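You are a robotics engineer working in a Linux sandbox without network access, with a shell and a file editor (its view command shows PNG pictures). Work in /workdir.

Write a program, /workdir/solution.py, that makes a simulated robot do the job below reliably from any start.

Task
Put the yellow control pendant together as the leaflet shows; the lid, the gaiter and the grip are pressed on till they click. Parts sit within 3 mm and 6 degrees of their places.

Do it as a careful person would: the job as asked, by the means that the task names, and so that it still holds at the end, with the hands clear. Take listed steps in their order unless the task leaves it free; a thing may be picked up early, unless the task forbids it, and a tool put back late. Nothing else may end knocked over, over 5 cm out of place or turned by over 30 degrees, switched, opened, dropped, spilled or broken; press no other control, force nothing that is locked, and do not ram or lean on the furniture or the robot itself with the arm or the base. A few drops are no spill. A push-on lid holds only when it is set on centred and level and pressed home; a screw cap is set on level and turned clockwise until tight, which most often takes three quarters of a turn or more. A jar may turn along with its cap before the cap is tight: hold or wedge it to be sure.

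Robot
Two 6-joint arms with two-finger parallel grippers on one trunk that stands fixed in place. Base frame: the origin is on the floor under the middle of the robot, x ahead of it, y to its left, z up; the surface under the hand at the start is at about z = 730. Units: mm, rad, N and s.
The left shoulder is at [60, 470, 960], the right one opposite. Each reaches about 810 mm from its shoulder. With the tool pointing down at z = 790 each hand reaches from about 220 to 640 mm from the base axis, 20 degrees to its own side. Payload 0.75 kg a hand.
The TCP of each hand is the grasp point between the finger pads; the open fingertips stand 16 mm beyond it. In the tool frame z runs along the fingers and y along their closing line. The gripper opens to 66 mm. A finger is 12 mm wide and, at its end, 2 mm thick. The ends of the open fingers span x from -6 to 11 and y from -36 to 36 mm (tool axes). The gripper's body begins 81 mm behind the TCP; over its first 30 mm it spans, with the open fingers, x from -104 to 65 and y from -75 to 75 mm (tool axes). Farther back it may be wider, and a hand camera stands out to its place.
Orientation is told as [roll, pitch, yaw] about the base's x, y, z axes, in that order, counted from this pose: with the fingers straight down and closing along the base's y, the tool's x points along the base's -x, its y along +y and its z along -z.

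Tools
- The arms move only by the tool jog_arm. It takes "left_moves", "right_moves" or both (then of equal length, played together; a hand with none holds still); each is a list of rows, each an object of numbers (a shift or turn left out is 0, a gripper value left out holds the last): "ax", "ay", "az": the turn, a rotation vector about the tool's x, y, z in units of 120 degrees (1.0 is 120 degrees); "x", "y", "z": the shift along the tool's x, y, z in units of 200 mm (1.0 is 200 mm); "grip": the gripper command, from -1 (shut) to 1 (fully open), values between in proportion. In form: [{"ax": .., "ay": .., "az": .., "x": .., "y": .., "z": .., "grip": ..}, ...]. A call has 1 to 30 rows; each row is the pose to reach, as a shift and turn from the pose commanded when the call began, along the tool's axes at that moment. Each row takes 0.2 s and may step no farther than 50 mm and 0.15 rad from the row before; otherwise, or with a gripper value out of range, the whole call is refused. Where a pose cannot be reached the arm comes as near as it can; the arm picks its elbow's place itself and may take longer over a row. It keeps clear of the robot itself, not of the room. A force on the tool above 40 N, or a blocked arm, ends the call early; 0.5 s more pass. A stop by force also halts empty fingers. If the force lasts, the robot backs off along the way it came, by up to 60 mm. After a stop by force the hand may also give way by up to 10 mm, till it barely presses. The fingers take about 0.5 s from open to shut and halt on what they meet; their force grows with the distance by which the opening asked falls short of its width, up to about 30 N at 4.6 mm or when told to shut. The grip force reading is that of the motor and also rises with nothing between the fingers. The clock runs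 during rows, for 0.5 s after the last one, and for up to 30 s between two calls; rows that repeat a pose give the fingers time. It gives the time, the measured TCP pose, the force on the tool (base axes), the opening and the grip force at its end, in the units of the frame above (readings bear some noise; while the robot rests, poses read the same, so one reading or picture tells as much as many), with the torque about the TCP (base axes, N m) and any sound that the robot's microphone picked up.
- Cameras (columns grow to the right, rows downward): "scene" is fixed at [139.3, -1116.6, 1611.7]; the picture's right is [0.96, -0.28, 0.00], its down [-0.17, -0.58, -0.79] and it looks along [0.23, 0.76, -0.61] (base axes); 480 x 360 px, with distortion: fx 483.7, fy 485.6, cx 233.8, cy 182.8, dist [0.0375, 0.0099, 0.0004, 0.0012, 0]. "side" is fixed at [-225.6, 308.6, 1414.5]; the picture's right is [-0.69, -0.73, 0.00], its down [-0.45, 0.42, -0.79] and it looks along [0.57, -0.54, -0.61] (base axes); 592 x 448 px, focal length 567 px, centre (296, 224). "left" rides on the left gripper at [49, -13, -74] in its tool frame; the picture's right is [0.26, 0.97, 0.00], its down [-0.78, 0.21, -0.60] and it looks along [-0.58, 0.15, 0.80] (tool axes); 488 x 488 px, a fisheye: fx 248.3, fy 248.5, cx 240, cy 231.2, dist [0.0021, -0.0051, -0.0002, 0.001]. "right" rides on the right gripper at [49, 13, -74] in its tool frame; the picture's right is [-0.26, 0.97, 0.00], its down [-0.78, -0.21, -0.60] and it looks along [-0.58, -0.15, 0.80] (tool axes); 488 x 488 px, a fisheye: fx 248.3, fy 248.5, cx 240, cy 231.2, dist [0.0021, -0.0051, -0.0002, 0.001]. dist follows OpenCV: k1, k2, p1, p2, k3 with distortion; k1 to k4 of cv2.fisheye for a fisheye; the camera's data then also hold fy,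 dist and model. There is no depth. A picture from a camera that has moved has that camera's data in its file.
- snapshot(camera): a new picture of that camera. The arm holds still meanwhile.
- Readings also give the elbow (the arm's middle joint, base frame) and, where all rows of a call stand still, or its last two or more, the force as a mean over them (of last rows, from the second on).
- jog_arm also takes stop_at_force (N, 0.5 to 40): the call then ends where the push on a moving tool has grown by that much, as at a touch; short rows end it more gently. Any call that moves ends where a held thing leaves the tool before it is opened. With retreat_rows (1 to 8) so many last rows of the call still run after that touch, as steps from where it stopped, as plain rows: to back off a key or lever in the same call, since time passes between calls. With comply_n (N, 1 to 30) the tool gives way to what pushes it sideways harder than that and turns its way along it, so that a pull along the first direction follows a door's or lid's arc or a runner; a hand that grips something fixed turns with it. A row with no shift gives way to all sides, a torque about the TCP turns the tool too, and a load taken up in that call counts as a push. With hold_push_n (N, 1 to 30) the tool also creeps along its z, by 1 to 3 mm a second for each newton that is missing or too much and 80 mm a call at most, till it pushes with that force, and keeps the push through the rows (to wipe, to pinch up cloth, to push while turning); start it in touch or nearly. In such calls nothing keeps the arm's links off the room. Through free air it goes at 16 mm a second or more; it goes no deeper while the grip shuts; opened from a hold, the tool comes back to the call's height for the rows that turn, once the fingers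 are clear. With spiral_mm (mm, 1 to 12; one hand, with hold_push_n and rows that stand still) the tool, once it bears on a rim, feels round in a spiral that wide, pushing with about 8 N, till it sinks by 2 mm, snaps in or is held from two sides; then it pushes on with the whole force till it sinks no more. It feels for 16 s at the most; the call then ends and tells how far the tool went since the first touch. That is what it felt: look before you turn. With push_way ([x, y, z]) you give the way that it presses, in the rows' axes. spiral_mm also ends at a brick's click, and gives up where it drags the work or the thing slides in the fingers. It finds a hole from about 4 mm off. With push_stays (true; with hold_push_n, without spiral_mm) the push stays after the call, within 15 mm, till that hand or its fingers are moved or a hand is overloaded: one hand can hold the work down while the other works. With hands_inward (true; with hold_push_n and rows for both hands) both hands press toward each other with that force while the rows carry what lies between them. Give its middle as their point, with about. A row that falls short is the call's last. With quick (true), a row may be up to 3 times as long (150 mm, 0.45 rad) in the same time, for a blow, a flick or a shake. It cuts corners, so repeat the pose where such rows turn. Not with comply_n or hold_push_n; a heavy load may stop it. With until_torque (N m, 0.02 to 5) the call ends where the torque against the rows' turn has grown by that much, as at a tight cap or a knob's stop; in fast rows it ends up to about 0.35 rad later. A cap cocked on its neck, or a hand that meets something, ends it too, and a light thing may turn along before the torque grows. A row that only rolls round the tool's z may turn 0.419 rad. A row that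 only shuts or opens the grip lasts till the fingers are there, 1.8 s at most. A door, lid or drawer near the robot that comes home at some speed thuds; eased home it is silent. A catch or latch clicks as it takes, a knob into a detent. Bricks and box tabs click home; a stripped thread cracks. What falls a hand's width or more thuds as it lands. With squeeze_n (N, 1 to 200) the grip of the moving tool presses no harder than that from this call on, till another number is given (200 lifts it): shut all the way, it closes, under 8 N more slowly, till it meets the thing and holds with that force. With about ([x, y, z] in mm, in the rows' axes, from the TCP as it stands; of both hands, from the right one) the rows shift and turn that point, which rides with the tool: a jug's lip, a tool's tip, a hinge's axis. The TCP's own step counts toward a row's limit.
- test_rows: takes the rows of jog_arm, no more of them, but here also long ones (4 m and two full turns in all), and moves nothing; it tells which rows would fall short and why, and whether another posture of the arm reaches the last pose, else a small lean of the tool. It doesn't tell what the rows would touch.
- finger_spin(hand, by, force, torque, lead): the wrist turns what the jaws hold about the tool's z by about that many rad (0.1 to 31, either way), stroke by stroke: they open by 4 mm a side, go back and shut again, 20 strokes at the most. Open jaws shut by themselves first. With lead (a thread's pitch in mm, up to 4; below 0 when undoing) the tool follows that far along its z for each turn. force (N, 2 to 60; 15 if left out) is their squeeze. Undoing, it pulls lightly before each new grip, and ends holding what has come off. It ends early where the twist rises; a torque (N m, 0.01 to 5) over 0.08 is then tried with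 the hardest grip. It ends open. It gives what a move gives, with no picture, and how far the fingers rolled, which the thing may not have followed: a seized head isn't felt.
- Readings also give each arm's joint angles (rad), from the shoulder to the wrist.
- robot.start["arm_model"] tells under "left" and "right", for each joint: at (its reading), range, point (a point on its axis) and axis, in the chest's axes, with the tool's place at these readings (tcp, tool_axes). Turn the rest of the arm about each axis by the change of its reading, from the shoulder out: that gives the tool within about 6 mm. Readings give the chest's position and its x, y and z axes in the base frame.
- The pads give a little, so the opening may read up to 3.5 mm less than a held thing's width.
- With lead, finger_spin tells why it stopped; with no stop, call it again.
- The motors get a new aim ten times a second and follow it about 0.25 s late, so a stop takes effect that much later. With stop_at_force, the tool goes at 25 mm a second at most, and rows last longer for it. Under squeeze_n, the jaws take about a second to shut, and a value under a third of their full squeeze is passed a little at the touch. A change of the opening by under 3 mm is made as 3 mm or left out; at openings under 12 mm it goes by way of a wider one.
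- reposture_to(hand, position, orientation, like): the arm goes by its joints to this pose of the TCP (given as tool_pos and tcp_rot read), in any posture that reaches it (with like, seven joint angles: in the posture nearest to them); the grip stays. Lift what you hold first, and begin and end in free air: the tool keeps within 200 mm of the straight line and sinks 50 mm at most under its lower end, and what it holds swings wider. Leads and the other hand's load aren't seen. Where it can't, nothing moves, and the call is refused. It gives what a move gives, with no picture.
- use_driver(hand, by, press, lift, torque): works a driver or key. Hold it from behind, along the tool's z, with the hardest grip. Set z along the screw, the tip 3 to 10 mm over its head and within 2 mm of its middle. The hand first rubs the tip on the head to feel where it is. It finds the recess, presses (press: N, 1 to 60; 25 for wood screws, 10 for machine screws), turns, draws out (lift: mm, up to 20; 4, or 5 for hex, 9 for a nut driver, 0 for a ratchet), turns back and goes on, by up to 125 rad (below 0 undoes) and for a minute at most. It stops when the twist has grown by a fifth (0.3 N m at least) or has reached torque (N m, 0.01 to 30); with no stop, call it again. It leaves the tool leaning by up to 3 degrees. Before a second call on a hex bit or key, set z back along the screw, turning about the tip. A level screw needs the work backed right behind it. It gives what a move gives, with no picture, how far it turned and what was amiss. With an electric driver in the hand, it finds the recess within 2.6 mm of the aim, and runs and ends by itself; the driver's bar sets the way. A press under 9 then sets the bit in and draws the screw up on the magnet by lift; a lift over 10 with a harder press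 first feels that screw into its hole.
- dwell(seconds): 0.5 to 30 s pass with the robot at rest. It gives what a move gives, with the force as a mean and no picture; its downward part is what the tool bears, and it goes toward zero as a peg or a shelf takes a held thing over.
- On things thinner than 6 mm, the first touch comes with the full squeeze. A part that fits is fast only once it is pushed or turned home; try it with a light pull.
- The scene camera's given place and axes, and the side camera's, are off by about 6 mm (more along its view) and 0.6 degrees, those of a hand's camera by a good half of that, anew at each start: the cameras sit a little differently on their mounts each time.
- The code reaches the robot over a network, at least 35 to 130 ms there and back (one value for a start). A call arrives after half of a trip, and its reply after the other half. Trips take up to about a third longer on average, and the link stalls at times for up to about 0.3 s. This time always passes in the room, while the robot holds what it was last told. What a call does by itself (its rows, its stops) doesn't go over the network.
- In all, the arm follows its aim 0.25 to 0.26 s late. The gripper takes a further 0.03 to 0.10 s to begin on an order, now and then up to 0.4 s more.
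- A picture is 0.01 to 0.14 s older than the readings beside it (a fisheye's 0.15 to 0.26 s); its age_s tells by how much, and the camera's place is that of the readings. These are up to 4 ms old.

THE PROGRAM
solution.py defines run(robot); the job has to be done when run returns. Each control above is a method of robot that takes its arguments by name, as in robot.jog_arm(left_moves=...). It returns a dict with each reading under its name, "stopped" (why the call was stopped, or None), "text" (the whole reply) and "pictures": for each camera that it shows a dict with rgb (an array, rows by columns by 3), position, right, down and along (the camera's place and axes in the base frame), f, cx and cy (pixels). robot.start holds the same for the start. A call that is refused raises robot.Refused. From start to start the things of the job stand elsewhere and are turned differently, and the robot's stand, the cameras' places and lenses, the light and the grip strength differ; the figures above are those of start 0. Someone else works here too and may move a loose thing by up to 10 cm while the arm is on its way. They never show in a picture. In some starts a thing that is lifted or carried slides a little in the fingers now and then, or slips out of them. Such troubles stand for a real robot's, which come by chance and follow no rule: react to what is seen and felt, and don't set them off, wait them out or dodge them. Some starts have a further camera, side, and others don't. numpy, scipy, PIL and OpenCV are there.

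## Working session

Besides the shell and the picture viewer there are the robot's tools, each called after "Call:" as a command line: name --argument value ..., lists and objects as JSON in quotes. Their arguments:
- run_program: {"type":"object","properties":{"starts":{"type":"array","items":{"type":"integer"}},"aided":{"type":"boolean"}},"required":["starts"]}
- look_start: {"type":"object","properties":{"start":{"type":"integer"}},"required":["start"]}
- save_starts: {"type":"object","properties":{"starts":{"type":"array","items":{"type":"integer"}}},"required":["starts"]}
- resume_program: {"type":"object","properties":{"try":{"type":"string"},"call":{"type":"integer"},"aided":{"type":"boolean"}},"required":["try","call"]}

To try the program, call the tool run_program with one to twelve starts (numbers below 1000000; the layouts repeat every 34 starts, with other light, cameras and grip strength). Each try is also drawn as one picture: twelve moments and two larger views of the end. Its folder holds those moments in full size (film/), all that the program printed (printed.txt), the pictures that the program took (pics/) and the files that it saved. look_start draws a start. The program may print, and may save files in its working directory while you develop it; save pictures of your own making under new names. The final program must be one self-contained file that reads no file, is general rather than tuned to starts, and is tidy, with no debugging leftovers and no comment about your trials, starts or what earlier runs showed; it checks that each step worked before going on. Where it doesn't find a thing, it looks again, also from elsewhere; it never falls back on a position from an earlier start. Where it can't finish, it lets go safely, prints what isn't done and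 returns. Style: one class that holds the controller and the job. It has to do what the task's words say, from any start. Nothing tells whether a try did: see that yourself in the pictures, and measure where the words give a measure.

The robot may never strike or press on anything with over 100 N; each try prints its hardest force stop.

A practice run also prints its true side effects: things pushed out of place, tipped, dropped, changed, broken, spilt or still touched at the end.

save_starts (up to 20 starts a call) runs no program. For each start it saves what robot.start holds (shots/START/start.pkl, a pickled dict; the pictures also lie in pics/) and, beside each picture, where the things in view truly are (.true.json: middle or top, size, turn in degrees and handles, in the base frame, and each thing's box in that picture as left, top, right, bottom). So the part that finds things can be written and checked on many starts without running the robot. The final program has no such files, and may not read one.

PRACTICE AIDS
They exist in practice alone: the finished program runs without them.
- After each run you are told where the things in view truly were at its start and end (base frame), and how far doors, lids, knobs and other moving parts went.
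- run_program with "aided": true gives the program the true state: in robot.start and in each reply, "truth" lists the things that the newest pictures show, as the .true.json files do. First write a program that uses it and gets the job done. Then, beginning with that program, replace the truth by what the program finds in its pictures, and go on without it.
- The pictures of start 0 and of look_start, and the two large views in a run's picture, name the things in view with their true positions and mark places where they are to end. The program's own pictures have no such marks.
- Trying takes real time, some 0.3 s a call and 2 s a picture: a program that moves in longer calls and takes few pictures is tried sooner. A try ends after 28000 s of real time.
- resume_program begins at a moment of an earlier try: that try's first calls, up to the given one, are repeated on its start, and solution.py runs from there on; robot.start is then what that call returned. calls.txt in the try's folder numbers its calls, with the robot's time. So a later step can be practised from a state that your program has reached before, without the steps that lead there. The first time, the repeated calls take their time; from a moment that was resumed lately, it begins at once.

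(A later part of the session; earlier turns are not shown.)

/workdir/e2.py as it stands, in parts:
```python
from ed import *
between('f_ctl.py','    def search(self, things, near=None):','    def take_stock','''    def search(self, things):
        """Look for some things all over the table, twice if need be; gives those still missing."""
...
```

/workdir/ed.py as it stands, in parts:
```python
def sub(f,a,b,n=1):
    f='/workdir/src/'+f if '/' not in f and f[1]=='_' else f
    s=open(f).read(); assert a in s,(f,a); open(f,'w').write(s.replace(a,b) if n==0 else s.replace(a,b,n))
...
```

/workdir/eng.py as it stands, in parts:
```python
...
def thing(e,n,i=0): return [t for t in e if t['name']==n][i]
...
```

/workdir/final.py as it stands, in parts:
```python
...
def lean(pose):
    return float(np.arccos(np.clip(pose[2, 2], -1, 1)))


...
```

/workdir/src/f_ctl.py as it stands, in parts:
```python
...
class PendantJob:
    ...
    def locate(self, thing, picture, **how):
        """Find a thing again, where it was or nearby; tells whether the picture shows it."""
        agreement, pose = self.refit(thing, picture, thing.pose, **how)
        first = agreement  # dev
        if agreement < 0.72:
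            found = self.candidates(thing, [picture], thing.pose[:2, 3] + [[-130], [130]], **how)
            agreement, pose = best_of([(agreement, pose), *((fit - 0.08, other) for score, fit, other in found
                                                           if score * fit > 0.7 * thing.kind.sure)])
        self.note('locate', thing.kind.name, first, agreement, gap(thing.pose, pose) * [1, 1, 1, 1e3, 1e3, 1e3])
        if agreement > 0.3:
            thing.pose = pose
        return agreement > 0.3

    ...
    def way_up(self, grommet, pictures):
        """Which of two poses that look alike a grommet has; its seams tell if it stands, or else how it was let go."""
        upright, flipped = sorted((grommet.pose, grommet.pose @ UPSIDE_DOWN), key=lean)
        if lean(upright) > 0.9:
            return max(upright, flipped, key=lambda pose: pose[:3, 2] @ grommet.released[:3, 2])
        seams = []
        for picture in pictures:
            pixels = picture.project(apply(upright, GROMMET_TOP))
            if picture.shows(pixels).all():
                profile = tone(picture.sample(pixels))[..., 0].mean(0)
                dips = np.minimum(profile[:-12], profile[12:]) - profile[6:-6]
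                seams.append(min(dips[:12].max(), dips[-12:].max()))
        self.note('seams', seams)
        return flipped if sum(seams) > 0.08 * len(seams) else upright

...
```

Call:
run_program --starts '[417,418,419,420,421,422,423,424]' --aided true

```text
start 417: the program ran to its end; ended at 514 s after 259 calls; force stops 0; side effects: none; picture: runs/065_start417/film.png
truly, at the start (base frame, mm): pendant case middle [420.0, -120.0, 754.0], turned -93.0 degrees; slot grommet middle [305.0, -92.0, 739.0], turned 56.0 degrees; damper ring middle [305.0, -226.0, 736.0], turned -5.0 degrees; slot grommet middle [420.0, -288.0, 739.0], turned 146.0 degrees; damper ring middle [532.0, -398.0, 736.0], turned -166.0 degrees; joystick board middle [400.0, 126.0, 779.0], turned -76.0 degrees; rubber keypad middle [412.0, -348.0, 744.0], turned -92.0 degrees; lid gasket middle [508.0, 139.0, 744.0], turned -88.0 degrees; clamp collar middle [256.0, -299.0, 734.0], turned 2.0 degrees; pendant lid middle [269.0, 81.0, 738.0], turned -102.0 degrees; stick gaiter middle [506.0, -297.0, 747.0], turned -117.0 degrees; stick grip middle [279.0, -152.0, 743.0], turned 17.0 degrees; wooden board rest middle [470.0, 138.0, 736.0], turned -88.0 degrees; pendant leaflet middle [672.0, -84.0, 863.0], turned -89.0 degrees
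truly, at the end (base frame, mm): pendant case middle [420.0, -120.0, 754.0], turned -93.0 degrees; slot grommet middle [424.0, -30.0, 765.0], turned -93.0 degrees; damper ring middle [305.0, -226.0, 736.0], turned -5.0 degrees; slot grommet middle [416.0, -209.0, 765.0], turned 87.0 degrees; damper ring middle [532.0, -398.0, 736.0], turned -166.0 degrees; joystick board middle [400.0, 126.0, 779.0], turned -76.0 degrees; rubber keypad middle [412.0, -348.0, 744.0], turned -92.0 degrees; lid gasket middle [508.0, 139.0, 744.0], turned -88.0 degrees; clamp collar middle [256.0, -299.0, 734.0], turned 2.0 degrees; pendant lid middle [269.0, 81.0, 738.0], turned -102.0 degrees; stick gaiter middle [506.0, -297.0, 747.0], turned -117.0 degrees; stick grip middle [279.0, -152.0, 743.0], turned 17.0 degrees; wooden board rest middle [470.0, 138.0, 736.0], turned -88.0 degrees; pendant leaflet middle [672.0, -84.0, 863.0], turned -89.0 degrees
Stopped: dev stop. Not fitted: damper ring, damper ring, joystick board, keypad, gasket, lid, gaiter cpu 72

start 418: the program ran to its end; ended at 660 s after 318 calls; force stops 0; side effects: none; picture: runs/065_start418/film.png
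truly, at the start (base frame, mm): pendant case middle [496.0, -130.0, 754.0], turned -87.0 degrees; slot grommet middle [491.0, -416.0, 739.0], turned 8.0 degrees; damper ring middle [599.0, -253.0, 736.0], turned -11.0 degrees; slot grommet middle [353.0, -221.0, 739.0], turned 49.0 degrees; damper ring middle [429.0, -342.0, 736.0], turned 112.0 degrees; joystick board middle [555.0, 231.0, 776.0], turned 69.0 degrees; rubber keypad middle [568.0, -380.0, 744.0], turned 6.0 degrees; lid gasket middle [655.0, 164.0, 744.0], turned -83.0 degrees; clamp collar middle [374.0, -145.0, 734.0], turned 104.0 degrees; pendant lid middle [366.0, 126.0, 738.0], turned 65.0 degrees; stick gaiter middle [442.0, -286.0, 747.0], turned -168.0 degrees; stick grip middle [417.0, -394.0, 743.0], turned -29.0 degrees
truly, at the end (base frame, mm): pendant case middle [496.0, -130.0, 754.0], turned -87.0 degrees; slot grommet middle [500.0, -219.0, 765.0], turned -87.0 degrees; damper ring middle [599.0, -253.0, 736.0], turned -11.0 degrees; slot grommet middle [492.0, -40.0, 765.0], turned 93.0 degrees; damper ring middle [429.0, -342.0, 736.0], turned 112.0 degrees; joystick board middle [555.0, 231.0, 776.0], turned 69.0 degrees; rubber keypad middle [568.0, -380.0, 744.0], turned 6.0 degrees; lid gasket middle [655.0, 164.0, 744.0], turned -83.0 degrees; clamp collar middle [374.0, -145.0, 734.0], turned 104.0 degrees; pendant lid middle [366.0, 126.0, 738.0], turned 65.0 degrees; stick gaiter middle [442.0, -286.0, 747.0], turned -168.0 degrees; stick grip middle [417.0, -394.0, 743.0], turned -29.0 degrees; wooden board rest middle [617.0, 160.0, 736.0], turned -83.0 degrees
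Stopped: dev stop. Not fitted: damper ring, damper ring, joystick board, keypad, gasket, lid, gaiter cpu 88

start 419: the program ran to its end; ended at 827 s after 388 calls; force stops 0; side effects: none; picture: runs/065_start419/film.png
truly, at the start (base frame, mm): pendant case middle [452.0, -188.0, 754.0], turned -91.0 degrees; slot grommet middle [360.0, -189.0, 739.0], turned 47.0 degrees; damper ring middle [612.0, -239.0, 736.0], turned -137.0 degrees; slot grommet middle [551.0, -371.0, 739.0], turned -113.0 degrees; damper ring middle [480.0, -24.0, 736.0], turned -105.0 degrees; joystick board middle [471.0, 75.0, 779.0], turned -100.0 degrees; rubber keypad middle [583.0, -89.0, 744.0], turned 22.0 degrees; lid gasket middle [553.0, 60.0, 744.0], turned -100.0 degrees; clamp collar middle [309.0, -100.0, 734.0], turned 20.0 degrees; pendant lid middle [325.0, 115.0, 738.0], turned -87.0 degrees; stick gaiter middle [335.0, -450.0, 747.0], turned -114.0 degrees; stick grip middle [328.0, -362.0, 743.0], turned -15.0 degrees; wooden board rest middle [516.0, 67.0, 736.0], turned -100.0 degrees
truly, at the end (base frame, mm): pendant case middle [452.0, -188.0, 754.0], turned -91.0 degrees; slot grommet middle [451.0, -277.0, 765.0], turned 89.0 degrees; damper ring middle [612.0, -239.0, 736.0], turned -137.0 degrees; slot grommet middle [453.0, -98.0, 765.0], turned 89.0 degrees; damper ring middle [480.0, -24.0, 736.0], turned -105.0 degrees; joystick board middle [471.0, 75.0, 779.0], turned -100.0 degrees; rubber keypad middle [583.0, -89.0, 744.0], turned 22.0 degrees; lid gasket middle [553.0, 60.0, 744.0], turned -100.0 degrees; clamp collar middle [309.0, -100.0, 734.0], turned 20.0 degrees; pendant lid middle [325.0, 115.0, 738.0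], turned -87.0 degrees; stick gaiter middle [335.0, -450.0, 747.0], turned -114.0 degrees; stick grip middle [328.0, -362.0, 743.0], turned -15.0 degrees; wooden board rest middle [516.0, 67.0, 736.0], turned -100.0 degrees
[205.5] the slot grommet does not sit well in the fingers
Stopped: dev stop. Not fitted: damper ring, damper ring, joystick board, keypad, gasket, lid, gaiter cpu 114

start 420: the program ran to its end; ended at 763 s after 378 calls; force stops 0; side effects: none; picture: runs/065_start420/film.png
truly, at the start (base frame, mm): pendant case middle [420.0, -160.0, 754.0], turned -90.0 degrees; slot grommet middle [415.0, -390.0, 739.0], turned -154.0 degrees; damper ring middle [275.0, -230.0, 736.0], turned -44.0 degrees; slot grommet middle [302.0, -357.0, 739.0], turned 94.0 degrees; damper ring middle [350.0, -309.0, 736.0], turned 138.0 degrees; joystick board middle [429.0, 151.0, 777.0], turned 101.0 degrees; rubber keypad middle [527.0, -231.0, 744.0], turned 114.0 degrees; lid gasket middle [516.0, 97.0, 744.0], turned -84.0 degrees; clamp collar middle [284.0, -114.0, 734.0], turned -155.0 degrees; pendant lid middle [271.0, 86.0, 738.0], turned -82.0 degrees; stick gaiter middle [528.0, -74.0, 747.0], turned -27.0 degrees; stick grip middle [377.0, -493.0, 743.0], turned -95.0 degrees; wooden board rest middle [478.0, 93.0, 736.0], turned -84.0 degrees; pendant leaflet middle [696.0, -204.0, 863.0], turned -83.0 degrees
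truly, at the end (base frame, mm): pendant case middle [420.0, -160.0, 754.0], turned -90.0 degrees; slot grommet middle [420.0, -70.0, 765.0], turned 90.0 degrees; damper ring middle [275.0, -230.0, 736.0], turned -44.0 degrees; slot grommet middle [420.0, -250.0, 765.0], turned 89.0 degrees; damper ring middle [350.0, -309.0, 736.0], turned 138.0 degrees; joystick board middle [429.0, 151.0, 777.0], turned 101.0 degrees; rubber keypad middle [527.0, -231.0, 744.0], turned 114.0 degrees; lid gasket middle [516.0, 97.0, 744.0], turned -84.0 degrees; clamp collar middle [284.0, -114.0, 734.0], turned -155.0 degrees; pendant lid middle [271.0, 86.0, 738.0], turned -82.0 degrees; stick gaiter middle [528.0, -74.0, 747.0], turned -27.0 degrees; stick grip middle [377.0, -493.0, 743.0], turned -95.0 degrees; wooden board rest middle [478.0, 93.0, 736.0], turned -84.0 degrees; pendant leaflet middle [696.0, -204.0, 863.0], turned -83.0 degrees
Stopped: dev stop. Not fitted: damper ring, damper ring, joystick board, keypad, gasket, lid, gaiter cpu 107

start 421: the program ran to its end; ended at 838 s after 403 calls; force stops 0; side effects: none; picture: runs/065_start421/film.png
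truly, at the start (base frame, mm): pendant case middle [520.0, -110.0, 754.0], turned -90.0 degrees; slot grommet middle [578.0, -262.0, 739.0], turned -165.0 degrees; damper ring middle [599.0, -24.0, 736.0], turned 25.0 degrees; slot grommet middle [333.0, -163.0, 739.0], turned -18.0 degrees; damper ring middle [399.0, -289.0, 736.0], turned 44.0 degrees; joystick board middle [452.0, 125.0, 779.0], turned -92.0 degrees; rubber keypad middle [592.0, -310.0, 744.0], turned -4.0 degrees; lid gasket middle [561.0, 142.0, 744.0], turned -90.0 degrees; clamp collar middle [395.0, -203.0, 734.0], turned -10.0 degrees; pendant lid middle [327.0, -9.0, 738.0], turned -92.0 degrees; stick gaiter middle [408.0, -423.0, 747.0], turned 1.0 degrees; stick grip middle [397.0, -20.0, 743.0], turned 17.0 degrees; wooden board rest middle [523.0, 142.0, 736.0], turned -90.0 degrees; pendant leaflet middle [735.0, -22.0, 863.0], turned -88.0 degrees
truly, at the end (base frame, mm): pendant case middle [520.0, -110.0, 754.0], turned -90.0 degrees; slot grommet middle [520.0, -200.0, 765.0], turned -91.0 degrees; damper ring middle [599.0, -24.0, 736.0], turned 25.0 degrees; slot grommet middle [520.0, -20.0, 765.0], turned -90.0 degrees; damper ring middle [399.0, -289.0, 736.0], turned 44.0 degrees; joystick board middle [452.0, 125.0, 779.0], turned -92.0 degrees; rubber keypad middle [499.0, -330.0, 744.0], turned -8.0 degrees; lid gasket middle [561.0, 142.0, 744.0], turned -90.0 degrees; clamp collar middle [395.0, -203.0, 734.0], turned -10.0 degrees; pendant lid middle [327.0, -9.0, 738.0], turned -92.0 degrees; stick gaiter middle [408.0, -423.0, 747.0], turned 1.0 degrees; stick grip middle [397.0, -20.0, 743.0], turned 17.0 degrees; wooden board rest middle [523.0, 142.0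, 736.0], turned -90.0 degrees
Stopped: dev stop. Not fitted: damper ring, damper ring, joystick board, keypad, gasket, lid, gaiter cpu 110

start 422: the program ran to its end; ended at 737 s after 365 calls; force stops 0; side effects: none; picture: runs/065_start422/film.png
truly, at the start (base frame, mm): pendant case middle [470.0, -160.0, 754.0], turned -90.0 degrees; slot grommet middle [313.0, -188.0, 739.0], turned -31.0 degrees; damper ring middle [468.0, -374.0, 736.0], turned 46.0 degrees; slot grommet middle [321.0, -324.0, 739.0], turned -114.0 degrees; damper ring middle [337.0, -398.0, 736.0], turned 162.0 degrees; joystick board middle [477.0, 116.0, 779.0], turned -97.0 degrees; rubber keypad middle [596.0, -431.0, 744.0], turned 30.0 degrees; lid gasket middle [537.0, 108.0, 744.0], turned -106.0 degrees; clamp collar middle [357.0, -63.0, 734.0], turned 51.0 degrees; pendant lid middle [349.0, 101.0, 738.0], turned -75.0 degrees; stick gaiter middle [575.0, -258.0, 747.0], turned -17.0 degrees; stick grip middle [592.0, -52.0, 743.0], turned -104.0 degrees; wooden board rest middle [500.0, 118.0, 736.0], turned -106.0 degrees
truly, at the end (base frame, mm): pendant case middle [470.0, -160.0, 754.0], turned -90.0 degrees; slot grommet middle [470.0, -70.0, 765.0], turned 90.0 degrees; damper ring middle [468.0, -374.0, 736.0], turned 46.0 degrees; slot grommet middle [470.0, -250.0, 765.0], turned -91.0 degrees; damper ring middle [337.0, -398.0, 736.0], turned 162.0 degrees; joystick board middle [477.0, 116.0, 779.0], turned -97.0 degrees; rubber keypad middle [596.0, -431.0, 744.0], turned 30.0 degrees; lid gasket middle [537.0, 108.0, 744.0], turned -106.0 degrees; clamp collar middle [357.0, -63.0, 734.0], turned 51.0 degrees; pendant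 lid middle [349.0, 101.0, 738.0], turned -75.0 degrees; stick gaiter middle [575.0, -258.0, 747.0], turned -17.0 degrees; stick grip middle [592.0, -52.0, 743.0], turned -104.0 degrees; wooden board rest middle [500.0, 118.0, 736.0], turned -106.0 degrees
Stopped: dev stop. Not fitted: damper ring, damper ring, joystick board, keypad, gasket, lid, gaiter cpu 103

start 423: the program ran to its end; ended at 857 s after 402 calls; force stops 0; side effects: none; picture: runs/065_start423/film.png
truly, at the start (base frame, mm): pendant case middle [372.0, -198.0, 754.0], turned -90.0 degrees; slot grommet middle [332.0, -490.0, 739.0], turned -131.0 degrees; damper ring middle [499.0, -418.0, 736.0], turned 19.0 degrees; slot grommet middle [387.0, -375.0, 739.0], turned 78.0 degrees; damper ring middle [226.0, -371.0, 736.0], turned -149.0 degrees; joystick board middle [372.0, 131.0, 777.0], turned 72.0 degrees; rubber keypad middle [355.0, -435.0, 744.0], turned 146.0 degrees; lid gasket middle [435.0, 53.0, 744.0], turned -96.0 degrees; clamp collar middle [256.0, -271.0, 734.0], turned -78.0 degrees; pendant lid middle [214.0, 33.0, 738.0], turned -78.0 degrees; stick gaiter middle [473.0, -236.0, 747.0], turned 159.0 degrees; stick grip middle [233.0, -184.0, 743.0], turned 165.0 degrees; wooden board rest middle [397.0, 57.0, 736.0], turned -96.0 degrees; pendant leaflet middle [642.0, -231.0, 863.0], turned -87.0 degrees
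truly, at the end (base frame, mm): pendant case middle [353.0, -157.0, 754.0], turned -89.0 degrees; slot grommet middle [350.0, -67.0, 765.0], turned 91.0 degrees; damper ring middle [499.0, -418.0, 736.0], turned 19.0 degrees; slot grommet middle [355.0, -247.0, 765.0], turned 91.0 degrees; damper ring middle [226.0, -371.0, 736.0], turned -149.0 degrees; joystick board middle [372.0, 131.0, 777.0], turned 72.0 degrees; rubber keypad middle [355.0, -435.0, 744.0], turned 146.0 degrees; lid gasket middle [435.0, 53.0, 744.0], turned -96.0 degrees; clamp collar middle [256.0, -271.0, 734.0], turned -78.0 degrees; pendant lid middle [214.0, 33.0, 738.0], turned -78.0 degrees; stick gaiter middle [473.0, -236.0, 747.0], turned 159.0 degrees; stick grip middle [233.0, -184.0, 743.0], turned 165.0 degrees; wooden board rest middle [397.0, 57.0, 736.0], turned -96.0 degrees; pendant leaflet middle [642.0, -231.0, 863.0], turned -87.0 degrees
Stopped: dev stop. Not fitted: damper ring, damper ring, joystick board, keypad, gasket, lid, gaiter cpu 118

start 424: the program ran to its end; ended at 665 s after 327 calls; force stops 0; side effects: none; picture: runs/065_start424/film.png
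truly, at the start (base frame, mm): pendant case middle [395.0, -117.0, 754.0], turned 91.0 degrees; slot grommet middle [527.0, -130.0, 739.0], turned -88.0 degrees; damper ring middle [446.0, -259.0, 736.0], turned 3.0 degrees; slot grommet middle [274.0, -354.0, 739.0], turned -37.0 degrees; damper ring middle [472.0, -174.0, 736.0], turned -143.0 degrees; joystick board middle [442.0, 205.0, 774.0], turned -117.0 degrees; rubber keypad middle [258.0, -112.0, 744.0], turned -77.0 degrees; lid gasket middle [487.0, 100.0, 744.0], turned -90.0 degrees; clamp collar middle [364.0, -437.0, 734.0], turned -92.0 degrees; pendant lid middle [304.0, 160.0, 738.0], turned 79.0 degrees; stick gaiter middle [605.0, -349.0, 747.0], turned 74.0 degrees; stick grip middle [409.0, -338.0, 743.0], turned 89.0 degrees; wooden board rest middle [449.0, 100.0, 736.0], turned -90.0 degrees; pendant leaflet middle [680.0, -48.0, 863.0], turned -92.0 degrees
truly, at the end (base frame, mm): pendant case middle [395.0, -117.0, 754.0], turned 91.0 degrees; slot grommet middle [395.0, -207.0, 765.0], turned 91.0 degrees; damper ring middle [446.0, -259.0, 736.0], turned 3.0 degrees; slot grommet middle [394.0, -28.0, 765.0], turned 90.0 degrees; damper ring middle [472.0, -174.0, 736.0], turned -143.0 degrees; joystick board middle [442.0, 205.0, 774.0], turned -117.0 degrees; rubber keypad middle [258.0, -112.0, 744.0], turned -77.0 degrees; lid gasket middle [487.0, 100.0, 744.0], turned -90.0 degrees; clamp collar middle [364.0, -437.0, 734.0], turned -92.0 degrees; pendant lid middle [304.0, 160.0, 738.0], turned 79.0 degrees; stick gaiter middle [605.0, -349.0, 747.0], turned 74.0 degrees; stick grip middle [409.0, -338.0, 743.0], turned 89.0 degrees; wooden board rest middle [449.0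, 100.0, 736.0], turned -90.0 degrees
Stopped: dev stop. Not fitted: damper ring, damper ring, joystick board, keypad, gasket, lid, gaiter cpu 85
```

```bash
cd /workdir; for d in runs/065*; do echo "## $d"; grep -E "FORCED|seams|examine|SEAT|TROUBLE|SLIP|PLAN" $d/log.txt | sed -E 's/^ *\[?[0-9.]+\]? *//' | awk '{ if ($1=="PLAN") print "  PLAN",$4,$NF; else print "  "substr($0,1,150) }' | sed -E 's/slot grommet//; s/SEAT.*TRUE/SEAT TRUE/' | tr '\n' ';' | sed 's/;  FORCED/\nFORCED/g' | sed 's/  */ /g'; echo; done
```

```text
## runs/065_start417
 FORCED belief: upside down; PLAN right 108); PLAN right None; SEAT TRUE [-0.1 -0.7 0.2] yaw 0 tilt 0 at [424.0, -30.0, 765.0]
FORCED belief: upside down; PLAN right 108); examine 0.919 err [-2. -5. 1.] yaw -1 tilt 89/90; PLAN right 18); examine 0.897 err [ 2. -5. -27.] yaw -1 tilt 0/162; seams [np.float32(0.3688748), np.float32(0.24847388), np.float32(0.10340023)]; PLAN right 108); examine 0.922 err [-1. -5. 1.] yaw -2 tilt 89/90; PLAN right 18); examine 0.905 err [-1. -4. 2.] yaw -1 tilt 0/0; seams [np.float32(-0.0005209446), np.float32(-0.0035152435), np.float32(-0.0026466846)]; PLAN right None; SEAT TRUE [-0.9 0.7 0.2] yaw 0 tilt 0 at [416.0, -209.0, 765.0];
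## runs/065_start418
 FORCED belief: upside down; PLAN right 108); examine 0.916 err [-4. 3. -1.] yaw 1 tilt 90/90; PLAN left 18); examine 0.603 err [-5. 6. 0.] yaw 1 tilt 0/180; seams [np.float32(0.12678766), np.float32(0.021164894)]; PLAN right None; SEAT TRUE [-0.1 0.7 0.2] yaw 0 tilt 180 at [492.0, -40.0, 765.0]; SEAT TRUE [-0.1 0.7 0.2] yaw 0 tilt 180 at [492.0, -40.0, 765.0]
FORCED belief: upside down; PLAN right 108); examine 0.9 err [-3. 4. 1.] yaw 1 tilt 89/90; PLAN right 18); examine 0.906 err [ -8. 5. -26.] yaw -0 tilt 0/162; seams [np.float32(0.3399644), np.float32(0.36116648), np.float32(0.08002806)]; PLAN right 108); examine 0.91 err [-4. 5. 0.] yaw 0 tilt 89/90; PLAN left 18); examine 0.88 err [-4. 5. 0.] yaw 1 tilt 0/0; seams [np.float32(-0.0006375313), np.float32(-0.002336979), np.float32(-0.0031375885)]; PLAN right None; SEAT TRUE [-0.9 -0.7 0.2] yaw 0 tilt 0 at [500.0, -219.0, 765.0];
## runs/065_start419
 FORCED belief: upside down; PLAN right 108); examine 0.587 err [69. 12. -1.] yaw -4 tilt 89/90; PLAN left 90); PLAN right None; TROUBLE the does not sit well in the fingers TRUE [ 92.6 -92. -25.8] yaw -42 tilt 0 at [360.0, -189.0, 739.0]; examine 0.927 err [ 5. 0. -0.] yaw 1 tilt 90/90; PLAN right 18); examine 0.917 err [5. 0. 0.] yaw 1 tilt 0/0; seams [np.float32(-0.0005044937), np.float32(0.0029542446), np.float32(-0.0022976398)]; PLAN right None; SEAT TRUE [-0. -0.6 0.2] yaw 0 tilt 0 at [453.0, -98.0, 765.0]; SEAT TRUE [-0. -0.6 0.2] yaw 0 tilt 0 at [453.0, -98.0, 765.0]
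FORCED belief: upside down; PLAN right 108); examine 0.913 err [ 5. 1. -0.] yaw -0 tilt 90/90; PLAN right 18); examine 0.893 err [ 5. 2. -1.] yaw 0 tilt 0/180; seams [np.float32(0.1590879), np.float32(0.15214849), np.float32(0.07740283)]; PLAN right 180); examine 0.931 err [ 6. 0. -1.] yaw 0 tilt 0/180; seams [np.float32(0.19530892), np.float32(0.13629746), np.float32(0.098757505)]; PLAN right 108); examine 0.887 err [ 5. -1. 1.] yaw 3 tilt 89/90; PLAN right 18); examine 0.896 err [ 5. 2. -1.] yaw -0 tilt 0/0; seams [np.float32(-0.0034418106), np.float32(-0.0057799816), np.float32(-0.026512861)]; PLAN right None; SEAT TRUE [-1. 0.6 0.2] yaw 0 tilt 0 at [451.0, -277.0, 765.0]; SEAT TRUE [-1. 0.6 0.2] yaw 0 tilt 0 at [451.0, -277.0, 765.0]; SEAT TRUE [-1. 0.6 0.2] yaw 0 tilt 0 at [451.0, -277.0, 765.0];
## runs/065_start420
 FORCED belief: upside down; PLAN right 108); examine 0.853 err [-4. -4. 0.] yaw -0 tilt 90/90; PLAN right 18); examine 0.889 err [ -3. -8. -25.] yaw -0 tilt 0/161; seams [np.float32(0.3555603), np.float32(0.1899867), np.float32(0.02913642)]; PLAN right 108); examine 0.903 err [-4. -3. 1.] yaw -0 tilt 90/90; PLAN right 18); examine 0.883 err [-4. -3. 0.] yaw 0 tilt 0/0; seams [np.float32(-0.020231724), np.float32(0.001761198), np.float32(-0.0024001598)]; PLAN right None; SEAT TRUE [-0. 0. 0.2] yaw 0 tilt 0 at [420.0, -70.0, 765.0]; SEAT TRUE [-0. 0. 0.2] yaw 0 tilt 0 at [420.0, -70.0, 765.0]
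FORCED belief: upside down; PLAN right 108); examine 0.924 err [-4. -3. 1.] yaw 0 tilt 89/90; PLAN right 18); examine 0.897 err [-3. -3. -0.] yaw 0 tilt 0/180; seams [np.float32(0.3403077), np.float32(0.3183744), np.float32(0.12916827)]; PLAN right 108); examine 0.862 err [-3. -4. 0.] yaw 1 tilt 90/90; PLAN right 18); examine 0.891 err [-4. -3. 1.] yaw -0 tilt 0/0; seams [np.float32(-2.861023e-06), np.float32(-0.008268595), np.float32(-0.000395298)]; PLAN right None; SEAT TRUE [0. 0. 0.2] yaw -1 tilt 0 at [420.0, -250.0, 765.0]; SEAT TRUE [0. 0. 0.2] yaw -1 tilt 0 at [420.0, -250.0, 765.0];
## runs/065_start421
 FORCED belief: upside down; PLAN right 108); examine 0.856 err [ 9. 3. -0.] yaw 1 tilt 89/90; PLAN right 18); examine 0.911 err [ 8. 4. -0.] yaw 2 tilt 0/180; seams [np.float32(0.2792971), np.float32(0.17602038), np.float32(0.15059924)]; PLAN right 108); examine 0.855 err [10. 4. 0.] yaw 3 tilt 90/90; PLAN right 18); examine 0.907 err [7. 5. 1.] yaw 1 tilt 0/0; seams [np.float32(-0.0047822), np.float32(0.00992322), np.float32(0.0011816025)]; PLAN right None; SEAT TRUE [-0. -0. 0.2] yaw 0 tilt 0 at [520.0, -20.0, 765.0]; SEAT TRUE [-0. 0. 0.2] yaw 0 tilt 0 at [520.0, -20.0, 765.0]
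FORCED belief: upside down; PLAN right 108); examine 0.865 err [8. 4. 0.] yaw 1 tilt 90/90; PLAN right 18); examine 0.916 err [ 5. -1. -29.] yaw 3 tilt 0/161; seams [np.float32(0.2873261), np.float32(0.174932), np.float32(0.08873248)]; PLAN right 108); examine 0.857 err [9. 4. 0.] yaw 3 tilt 90/90; PLAN right 18); examine 0.915 err [8. 5. 0.] yaw 2 tilt 0/0; seams [np.float32(-0.0026407242), np.float32(0.0012497902), np.float32(0.003613472)]; PLAN right None; SEAT TRUE [0. 0. 0.2] yaw -1 tilt 0 at [520.0, -200.0, 765.0]; SEAT TRUE [0. 0. 0.2] yaw -1 tilt 0 at [520.0, -200.0, 765.0];
## runs/065_start422
 FORCED belief: upside down; PLAN right 108); examine 0.856 err [-1. -1. 1.] yaw -0 tilt 89/90; PLAN right 18); examine 0.888 err [ -4. -5. -29.] yaw 0 tilt 0/162; seams [np.float32(0.36409783), np.float32(0.28742313), np.float32(0.14889312)]; PLAN right 108); examine 0.923 err [-1. -0. -0.] yaw 0 tilt 90/90; PLAN right 18); examine 0.884 err [-1. -0. 1.] yaw -0 tilt 0/0; seams [np.float32(-0.0039691925), np.float32(-0.002820015), np.float32(0.0033855438)]; PLAN right None; SEAT TRUE [0. 0. 0.2] yaw 0 tilt 0 at [470.0, -70.0, 765.0]; SEAT TRUE [ 0. -0. 0.2] yaw 0 tilt 0 at [470.0, -70.0, 765.0]
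FORCED belief: upside down; PLAN right 108); examine 0.857 err [-1. -1. -1.] yaw -1 tilt 90/90; PLAN right 18); examine 0.892 err [ -5. -5. -29.] yaw -0 tilt 0/162; seams [np.float32(0.35920334), np.float32(0.28932285), np.float32(0.12027526)]; PLAN right 108); examine 0.919 err [-1. -1. 0.] yaw 0 tilt 90/90; PLAN right 18); examine 0.877 err [-1. -0. 1.] yaw 1 tilt 0/0; seams [np.float32(0.0023446083), np.float32(-0.0016310215), np.float32(-0.010055065)]; PLAN right None; SEAT TRUE [-0. 0. 0.2] yaw -1 tilt 0 at [470.0, -250.0, 765.0];
## runs/065_start423
 FORCED belief: upside down; PLAN right 108); examine 0.927 err [-2. -4. 1.] yaw -0 tilt 90/90; PLAN right 18); examine 0.916 err [-0. -3. -1.] yaw -1 tilt 0/180; seams [np.float32(0.28225255), np.float32(0.13802624), np.float32(0.12316799)]; PLAN right 108); examine 0.9 err [-2. -4. 1.] yaw -0 tilt 89/90; PLAN right 18); examine 0.822 err [-1. -4. 0.] yaw 0 tilt 0/0; seams [np.float32(-0.00557971), np.float32(0.0077912807), np.float32(-0.0018663406)]; PLAN right None; SEAT TRUE [-0. -1.4 0.2] yaw 0 tilt 0 at [350.0, -67.0, 765.0]; SEAT TRUE [-0. -1.4 0.2] yaw 0 tilt 0 at [350.0, -67.0, 765.0]
FORCED belief: upside down; PLAN right 108); examine 0.863 err [-2. -3. -0.] yaw -1 tilt 90/90; PLAN right 18); examine 0.887 err [ -3. -6. -26.] yaw 0 tilt 0/161; seams [np.float32(0.3048408), np.float32(0.15764499), np.float32(0.13375759)]; PLAN right 108); examine 0.913 err [-2. -3. 0.] yaw 1 tilt 89/90; PLAN right 18); examine 0.898 err [-3. -4. 1.] yaw 0 tilt 0/0; seams [np.float32(0.00548172), np.float32(0.0043382645), np.float32(-0.014053106)]; PLAN right None; SEAT TRUE [0. 0.4 0.2] yaw 0 tilt 0 at [355.0, -247.0, 765.0];
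## runs/065_start424
 FORCED belief: upside down; PLAN right 180); PLAN right None; SEAT TRUE [0. 1.6 0.2] yaw 0 tilt 0 at [395.0, -207.0, 765.0]; SEAT TRUE [0. 1.6 0.2] yaw 0 tilt 0 at [395.0, -207.0, 765.0]
FORCED belief: upside down; PLAN right 108); examine 0.919 err [-5. -4. 0.] yaw -1 tilt 89/90; PLAN left 18); examine 0.941 err [-4. -3. -0.] yaw -0 tilt 0/180; seams [np.float32(0.2662952), np.float32(0.20386529), np.float32(0.09584904)]; PLAN left 108); examine 0.872 err [-4. -3. 0.] yaw -1 tilt 90/90; PLAN left 90); examine 0.933 err [-4. -4. 0.] yaw 0 tilt 90/90; PLAN right 18); examine 0.896 err [-4. -3. 0.] yaw -0 tilt 0/0; seams [np.float32(-0.00040721893), np.float32(0.010016441), np.float32(0.013819218)]; PLAN right None; SEAT TRUE [-1. -0.6 0.2] yaw -1 tilt 0 at [394.0, -28.0, 765.0]; SEAT TRUE [-1. -0.6 0.2] yaw -1 tilt 0 at [394.0, -28.0, 765.0];
```

```bash
cd /workdir && awk '/FORCED/{c++} c==1' runs/065_start419/log.txt | cut -c1-200 | grep -v "^   pic\|travel" | head -60; echo; awk '/FORCED/{c++} c==1' runs/065_start418/log.txt | cut -c1-200 | grep -v "travel\|step\|down" | sed -n 1,70p
```

```text
[82.2] FORCED belief: upside down
[104.4] PLAN slot grommet right 2.75 (0, 0, 9) 15 19.0 (array([385.76, -14.21]), 108)
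[109.3] locate slot grommet 0.756 0.756 [-0.42  0.07  0.97 -0.28 -0.45 30.69]
[118.8] at grasp [-1.52  0.02 -1.21] [-4.6 -0.7  0.4]
[120.6] closed 13.4 18.6 [-0.93  0.83 -1.82] [-3.31 -0.47  0.56]
[122.0] load 0.926 True [ -0.04   0.03  -0.28 -10.33  -0.89   1.2 ] 13.4
[127.7] load 0.893 True [  0.02  -0.16  -0.38 -14.68  -1.43   1.93] 13.4
[134.9] aside [ 0.46 -0.32  0.34] [-2.3 -3.6  4.3]
   MOVED slot grommet [387.0, -9.0, 769.0] -75.0 71 -> [386.0, -13.0, 742.0] -75.0 90
[142.9] suspect slot grommet 0.974 0.877 err [6. 1. 0.] yaw 3 tilt 90/90
   MOVED slot grommet [385.0, -14.0, 742.0] -75.0 90 -> [323.0, -24.0, 742.0] -71.0 90
[158.8] examine slot grommet 0.587 err [69. 12. -1.] yaw -4 tilt 89/90
[167.8] PLAN slot grommet left 4.59 (0, 0, 9) 15 46.9 (array([301.76, -26.21]), 90)
[175.3] locate slot grommet 0 0.307 [  -4.36    9.47  -51.68 1568.42 -142.11  107.92]
[175.3] PLAN slot grommet right -0.38 (0, 0, 4.5) 15 0.0223 None
[189.6] locate slot grommet 0.375 0.375 [ -0.29  -0.8    2.28  -0.02   0.07 -92.51]
[202.0] at grasp [-0.26 -0.19 -0.31] [0.4 0.5 0.6]
[204.2] closed 13.4 18.7 [-1.54 -1.6  -3.49] [-0.68 -1.34  1.16]
[205.5] load 0.503 True [  -0.08   -7.09   -1.05 -321.37    0.02    2.5 ] 13.4
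[205.5] TROUBLE the slot grommet does not sit well in the fingers TRUE [ 92.6 -92.  -25.8] yaw -42 tilt 0 at [360.0, -189.0, 739.0]
[216.3] load 0.604 True [-0.03 -0.06 -0.04 -0.75  0.43 -1.3 ] 13.4
[221.0] aside [1.97 1.14 4.45] [-4.8 -7.4 13.5]
   MOVED slot grommet [294.0, -27.0, 763.0] 0.0 108 -> [299.0, -20.0, 742.0] -1.0 90
[230.1] suspect slot grommet 0.977 0.85 err [ 6. -0. -0.] yaw -2 tilt 89/90
[246.1] examine slot grommet 0.927 err [ 5.  0. -0.] yaw 1 tilt 90/90
[255.7] PLAN slot grommet right 1.86 (0, 0, 9) 15 41.1 (array([301.76, -26.21]), 18)
[261.1] locate slot grommet 0.679 0.679 [  0.12  -0.85   0.15   0.02 -21.87   0.37]
[271.0] at grasp [ 0.   -0.26 -0.89] [-1.1 -1.1  1. ]
[272.8] closed 13.4 18.7 [ 0.4   0.19 -1.57] [-0.92 -1.49  1.35]
[274.2] load 0.836 True [ 0.31  1.1  -0.46 18.83  0.72  0.79] 13.4
[280.1] load 0.947 True [ 0.04 -0.05 -0.19 -2.71 -1.8  -1.03] 13.4
[287.1] aside [-0.3   0.27 -1.87] [-0.9 -1.4  1.2]
   MOVED slot grommet [297.0, -21.0, 772.0] -150.0 16 -> [297.0, -25.0, 739.0] -151.0 0
[295.0] suspect slot grommet 0.974 0.843 err [ 6. -0. -0.] yaw -2 tilt 0/0
[311.4] examine slot grommet 0.917 err [5. 0. 0.] yaw 1 tilt 0/0
[311.4] seams [np.float32(-0.0005044937), np.float32(0.0029542446), np.float32(-0.0022976398)]
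[311.4] PLAN slot grommet right -0.18 (0, 0, 8.5) 15 0.0215 None
[322.7] locate slot grommet 0.761 0.761 [-0.84 -1.36 -1.85 -0.06  0.03 -4.77]
[335.2] at grasp [0.68 1.11 0.67] [-0.5 -1.5  0.9]
[336.9] closed 13.4 19.1 [ 0.47  1.81 -0.2 ] [-0.68 -2.07  2.07]
[338.3] load 0.944 True [-0.23 -0.25 -0.06 -5.88  0.59  3.34] 13.4
[347.5] load 0.698 True [ 0.02  0.22 -0.08 10.52  0.68  1.9 ] 13.4
[347.5] locate case 0.601 0.601 [ 0.24 -0.9   0.23  4.36  0.99 -2.42]
[357.4] load 0.577 True [-0.   -0.04  0.04  0.27  0.08 -0.09] 13.4
[357.4] locate case 0.563 0.563 [-0.08  0.09 -0.11  1.65 -0.41  1.88]
[370.1] lined up [ 0.18  0.26 25.54] [-3.13 -2.51  2.25]
[371.1] down 20 [-0.17  0.16 18.53] [0.3 0.2 0.4] 13.4
[372.0] step 1.1 [-0.41 -0.18 16.72] [0.  0.  0.1] 13.4 [-2.03 -1.46 -2.44]
[373.0] step 1.1 [ 0.03  0.36 16.44] [1.4 0.  0.6] 13.4 [-3.08  0.51 -2.43]
[374.0] step 1.1 [-0.62  0.35 15.22] [0.6 1.1 1.9] 13.4 [-3.05 -1.49 -2.44]
[374.9] step 1.1 [-0.72  0.45 15.02] [-0.7 -1.6  0.9] 13.4 [-3.06 -1.49 -2.45]
[375.9] step 1.1 [-0.93  0.55 13.93] [1.3 0.4 1. ] 13.4 [-3.09 -1.5  -2.48]
[376.9] step 1.1 [-1.53  0.05 12.54] [-0.5 -0.4  0.6] 13.4 [-3.12 -1.51 -2.54]
[377.9] step 1.1 [-1.43  0.15 12.34] [1.8 0.1 1.1] 13.4 [-3.12 -1.51 -2.54]
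[378.8] step 1.1 [-1.39  0.06 10.06] [0.6 0.3 0.6] 13.4 [-3.2   0.46 -2.63]
[379.8] step 3 [-1.29  0.31  8.77] [1.1 0.4 1. ] 13.4 [-5.18  0.44 -2.6 ]
[380.8] step 3 [-1.4   0.17  5.07] [-0.1 -0.1  1. ] 13.4 [-3.23  0.43 -2.73]
[381.7] step 1.1 [-1.4   0.27  3.57] [-1.  -1.4  2.7] 13.4 [-3.25  0.41 -2.76]
[382.7] step 1.1 [-1.3   0.17  2.78] [ 0.4 -1.2  1.8] 13.4 [-3.24  0.41 -2.78]
[383.7] step 1.1 [-1.4   0.18  1.68] [ 0.1 -1.6  2.3] 13.4 [-3.25  0.4  -2.8 ]

   pic 21 call 47
[109.5] PLAN slot grommet right 1.76 (0, 0, 9) 15 31.0 (array([312.27,  -1.37]), 108)
   pic 22 call 49
[114.3] locate slot grommet 0.783 0.783 [-1.22 -0.92 -0.85  0.01 -0.23  8.06]
[124.3] at grasp [-0.18  0.17 -0.08] [-2.4 -1.4  1.9]
[126.3] closed 13.4 19.5 [ 0.33  0.48 -0.57] [-1.61 -0.92  0.99]
   pic 23 call 58
[127.8] load 0.911 True [ 0.17 -0.14 -0.29  2.79 -2.56  2.99] 13.4
   pic 24 call 60
[133.8] load 0.894 True [ 0.04 -0.07 -0.19 -0.05 -0.97  0.96] 13.4
[141.1] aside [-0.2   0.67  0.49] [-1.6 -4.6  6.4]
   MOVED slot grommet [318.0, 5.0, 771.0] -167.0 72 -> [316.0, 2.0, 742.0] -166.0 90
   pic 25 call 68
[149.8] suspect slot grommet 0.968 0.872 err [-4.  3.  0.] yaw 5 tilt 89/90
   pic 26 call 70
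   pic 27 call 72
   pic 28 call 74
[165.9] examine slot grommet 0.916 err [-4.  3. -1.] yaw 1 tilt 90/90
   pic 29 call 76
[174.8] PLAN slot grommet left 2.67 (0, 0, 9) 15 26.0 (array([348.27,  -1.37]), 18)
   pic 30 call 79
[183.6] locate slot grommet 0.866 0.866 [-0.71  5.26  1.5  -0.13 -9.65 -0.74]
[191.0] at grasp [-0.31 -0.59 -0.46] [-2.   1.4  1.5]
[193.0] closed 13.4 18.9 [ 1.34 -1.35  0.02] [-1.05  1.36  1.04]
   pic 31 call 87
[194.4] load 0.873 True [ 0.07  0.98 -1.77 11.31  1.55  0.35] 13.4
   pic 32 call 89
[200.2] load 0.813 True [ -0.01   0.1    0.2  -12.47   0.52   0.23] 13.4
[205.1] aside [-0.16 -1.75  6.48] [-7.1  9.7 11.1]
   pic 33 call 97
[215.3] suspect slot grommet 0.973 0.897 err [ -7.   4. -22.] yaw -0 tilt 0/162
   MOVED slot grommet [356.0, -6.0, 761.0] 90.0 162 -> [382.0, 25.0, 739.0] 91.0 180
   pic 34 call 99
   MOVED slot grommet [382.0, 25.0, 739.0] 91.0 180 -> [408.0, 53.0, 739.0] 92.0 180
   pic 35 call 101
   pic 36 call 103
[232.3] examine slot grommet 0.603 err [-5.  6.  0.] yaw 1 tilt 0/180
[232.3] seams [np.float32(0.12678766), np.float32(0.021164894)]
[232.3] PLAN slot grommet right 1.24 (0, 0, 8.5) 15 26.0 None
   pic 37 call 105
[243.9] locate slot grommet 0.703 0.703 [-0.73  0.74 -1.39 -0.02 -0.69 -8.04]
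[263.8] at grasp [ 0.5   0.22 -1.64] [-1.8 -3.4  1.2]
[265.6] closed 13.5 19.1 [ 0.82  2.33 -1.91] [-0.47 -1.24  0.84]
   pic 38 call 118
[267.0] load 0.886 True [ 0.21  0.78 -0.09 -5.3   1.33 -1.74] 13.5
   pic 39 call 120
[269.7] load 0.879 True [-0.01 -0.03 -0.19 -2.93 -1.04  1.44] 13.5
[269.7] locate case 0.705 0.705 [-0.24 -0.68  0.69  2.18  1.16  3.85]
   pic 40 call 126
[279.7] load 0.82 True [ 0.06 -0.02 -0.06 -1.69 -2.11  3.4 ] 13.5
[279.7] locate case 0.696 0.696 [ 0.16 -0.13 -0.2   0.53  0.19 -0.33]
[282.8] lined up [-0.01  0.1  23.63] [5.31 6.7  6.01]
   pic 41 call 149
[304.4] load 0.618 True [-0.05 -0.02  0.25  0.16 -0.37  0.91] 13.4
[304.4] end [-0.27 -0.36 -0.45]
   pic 42 call 153
[309.4] locate case 0.754 0.754 [-0.01 -0.1   0.42 -1.9  -2.4  -1.87]
[309.4] SEAT slot grommet 1 0.599 0.615 [ 0.24 -0.08 -0.15  0.49  5.68  0.79] 0.367 TRUE [-0.1  0.7  0.2] yaw 0 tilt 180 at [492.0, -40.0, 765.0]
   pic 43 call 156
[318.1] locate case 0.693 0.693 [ 0.05  0.73 -0.89 -0.55  0.32 -3.73]
[318.1] SEAT slot grommet 2 0.749 0.723 [ 0.2  -0.03 -0.48 -0.94  8.3   1.9 ] 0.369 TRUE [-0.1  0.7  0.2] yaw 0 tilt 180 at [492.0, -40.0, 765.0]
[318.1]   perch 0.783 0.756 0.363
[318.1]   perch 0.768 0.722 0.449
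[318.1]   perch 0.774 0.752 0.453
CHECKPOINT 1 call 156
===== 1 slot grommet cpu 48
```

```bash
cd /workdir && python - <<'E'
from ed import *
sub('f_ctl.py','sum(seams) > 0.08 * len(seams)','sum(seams) > 0.04 * len(seams)')
sub('f_ctl.py','''        if agreement < 0.72:
            found = self.candidates''','''        if agreement < 0.72 and lean(thing.pose) < 0.9:
            found = self.candidates''')
sub('f_ctl.py','''"""Find a thing again, where it was or nearby; tells whether the picture shows it."""''','''"""Find a thing again, where it was or, if it stands, nearby; tells whether the picture shows it."""''')
E
python build.py && cp final.py solution.py && rm -rf src_b066 && cp -r src src_b066 && python -c "import solution" && wc -l solution.py && grep -c "note(" solution.py; python -m pyflakes solution.py 2>&1 | head
```

```text
unused arg outer_edges eye
2122 lines; >130: 19 >140: []
2122 solution.py
0
python3.13: No module named pyflakes
```

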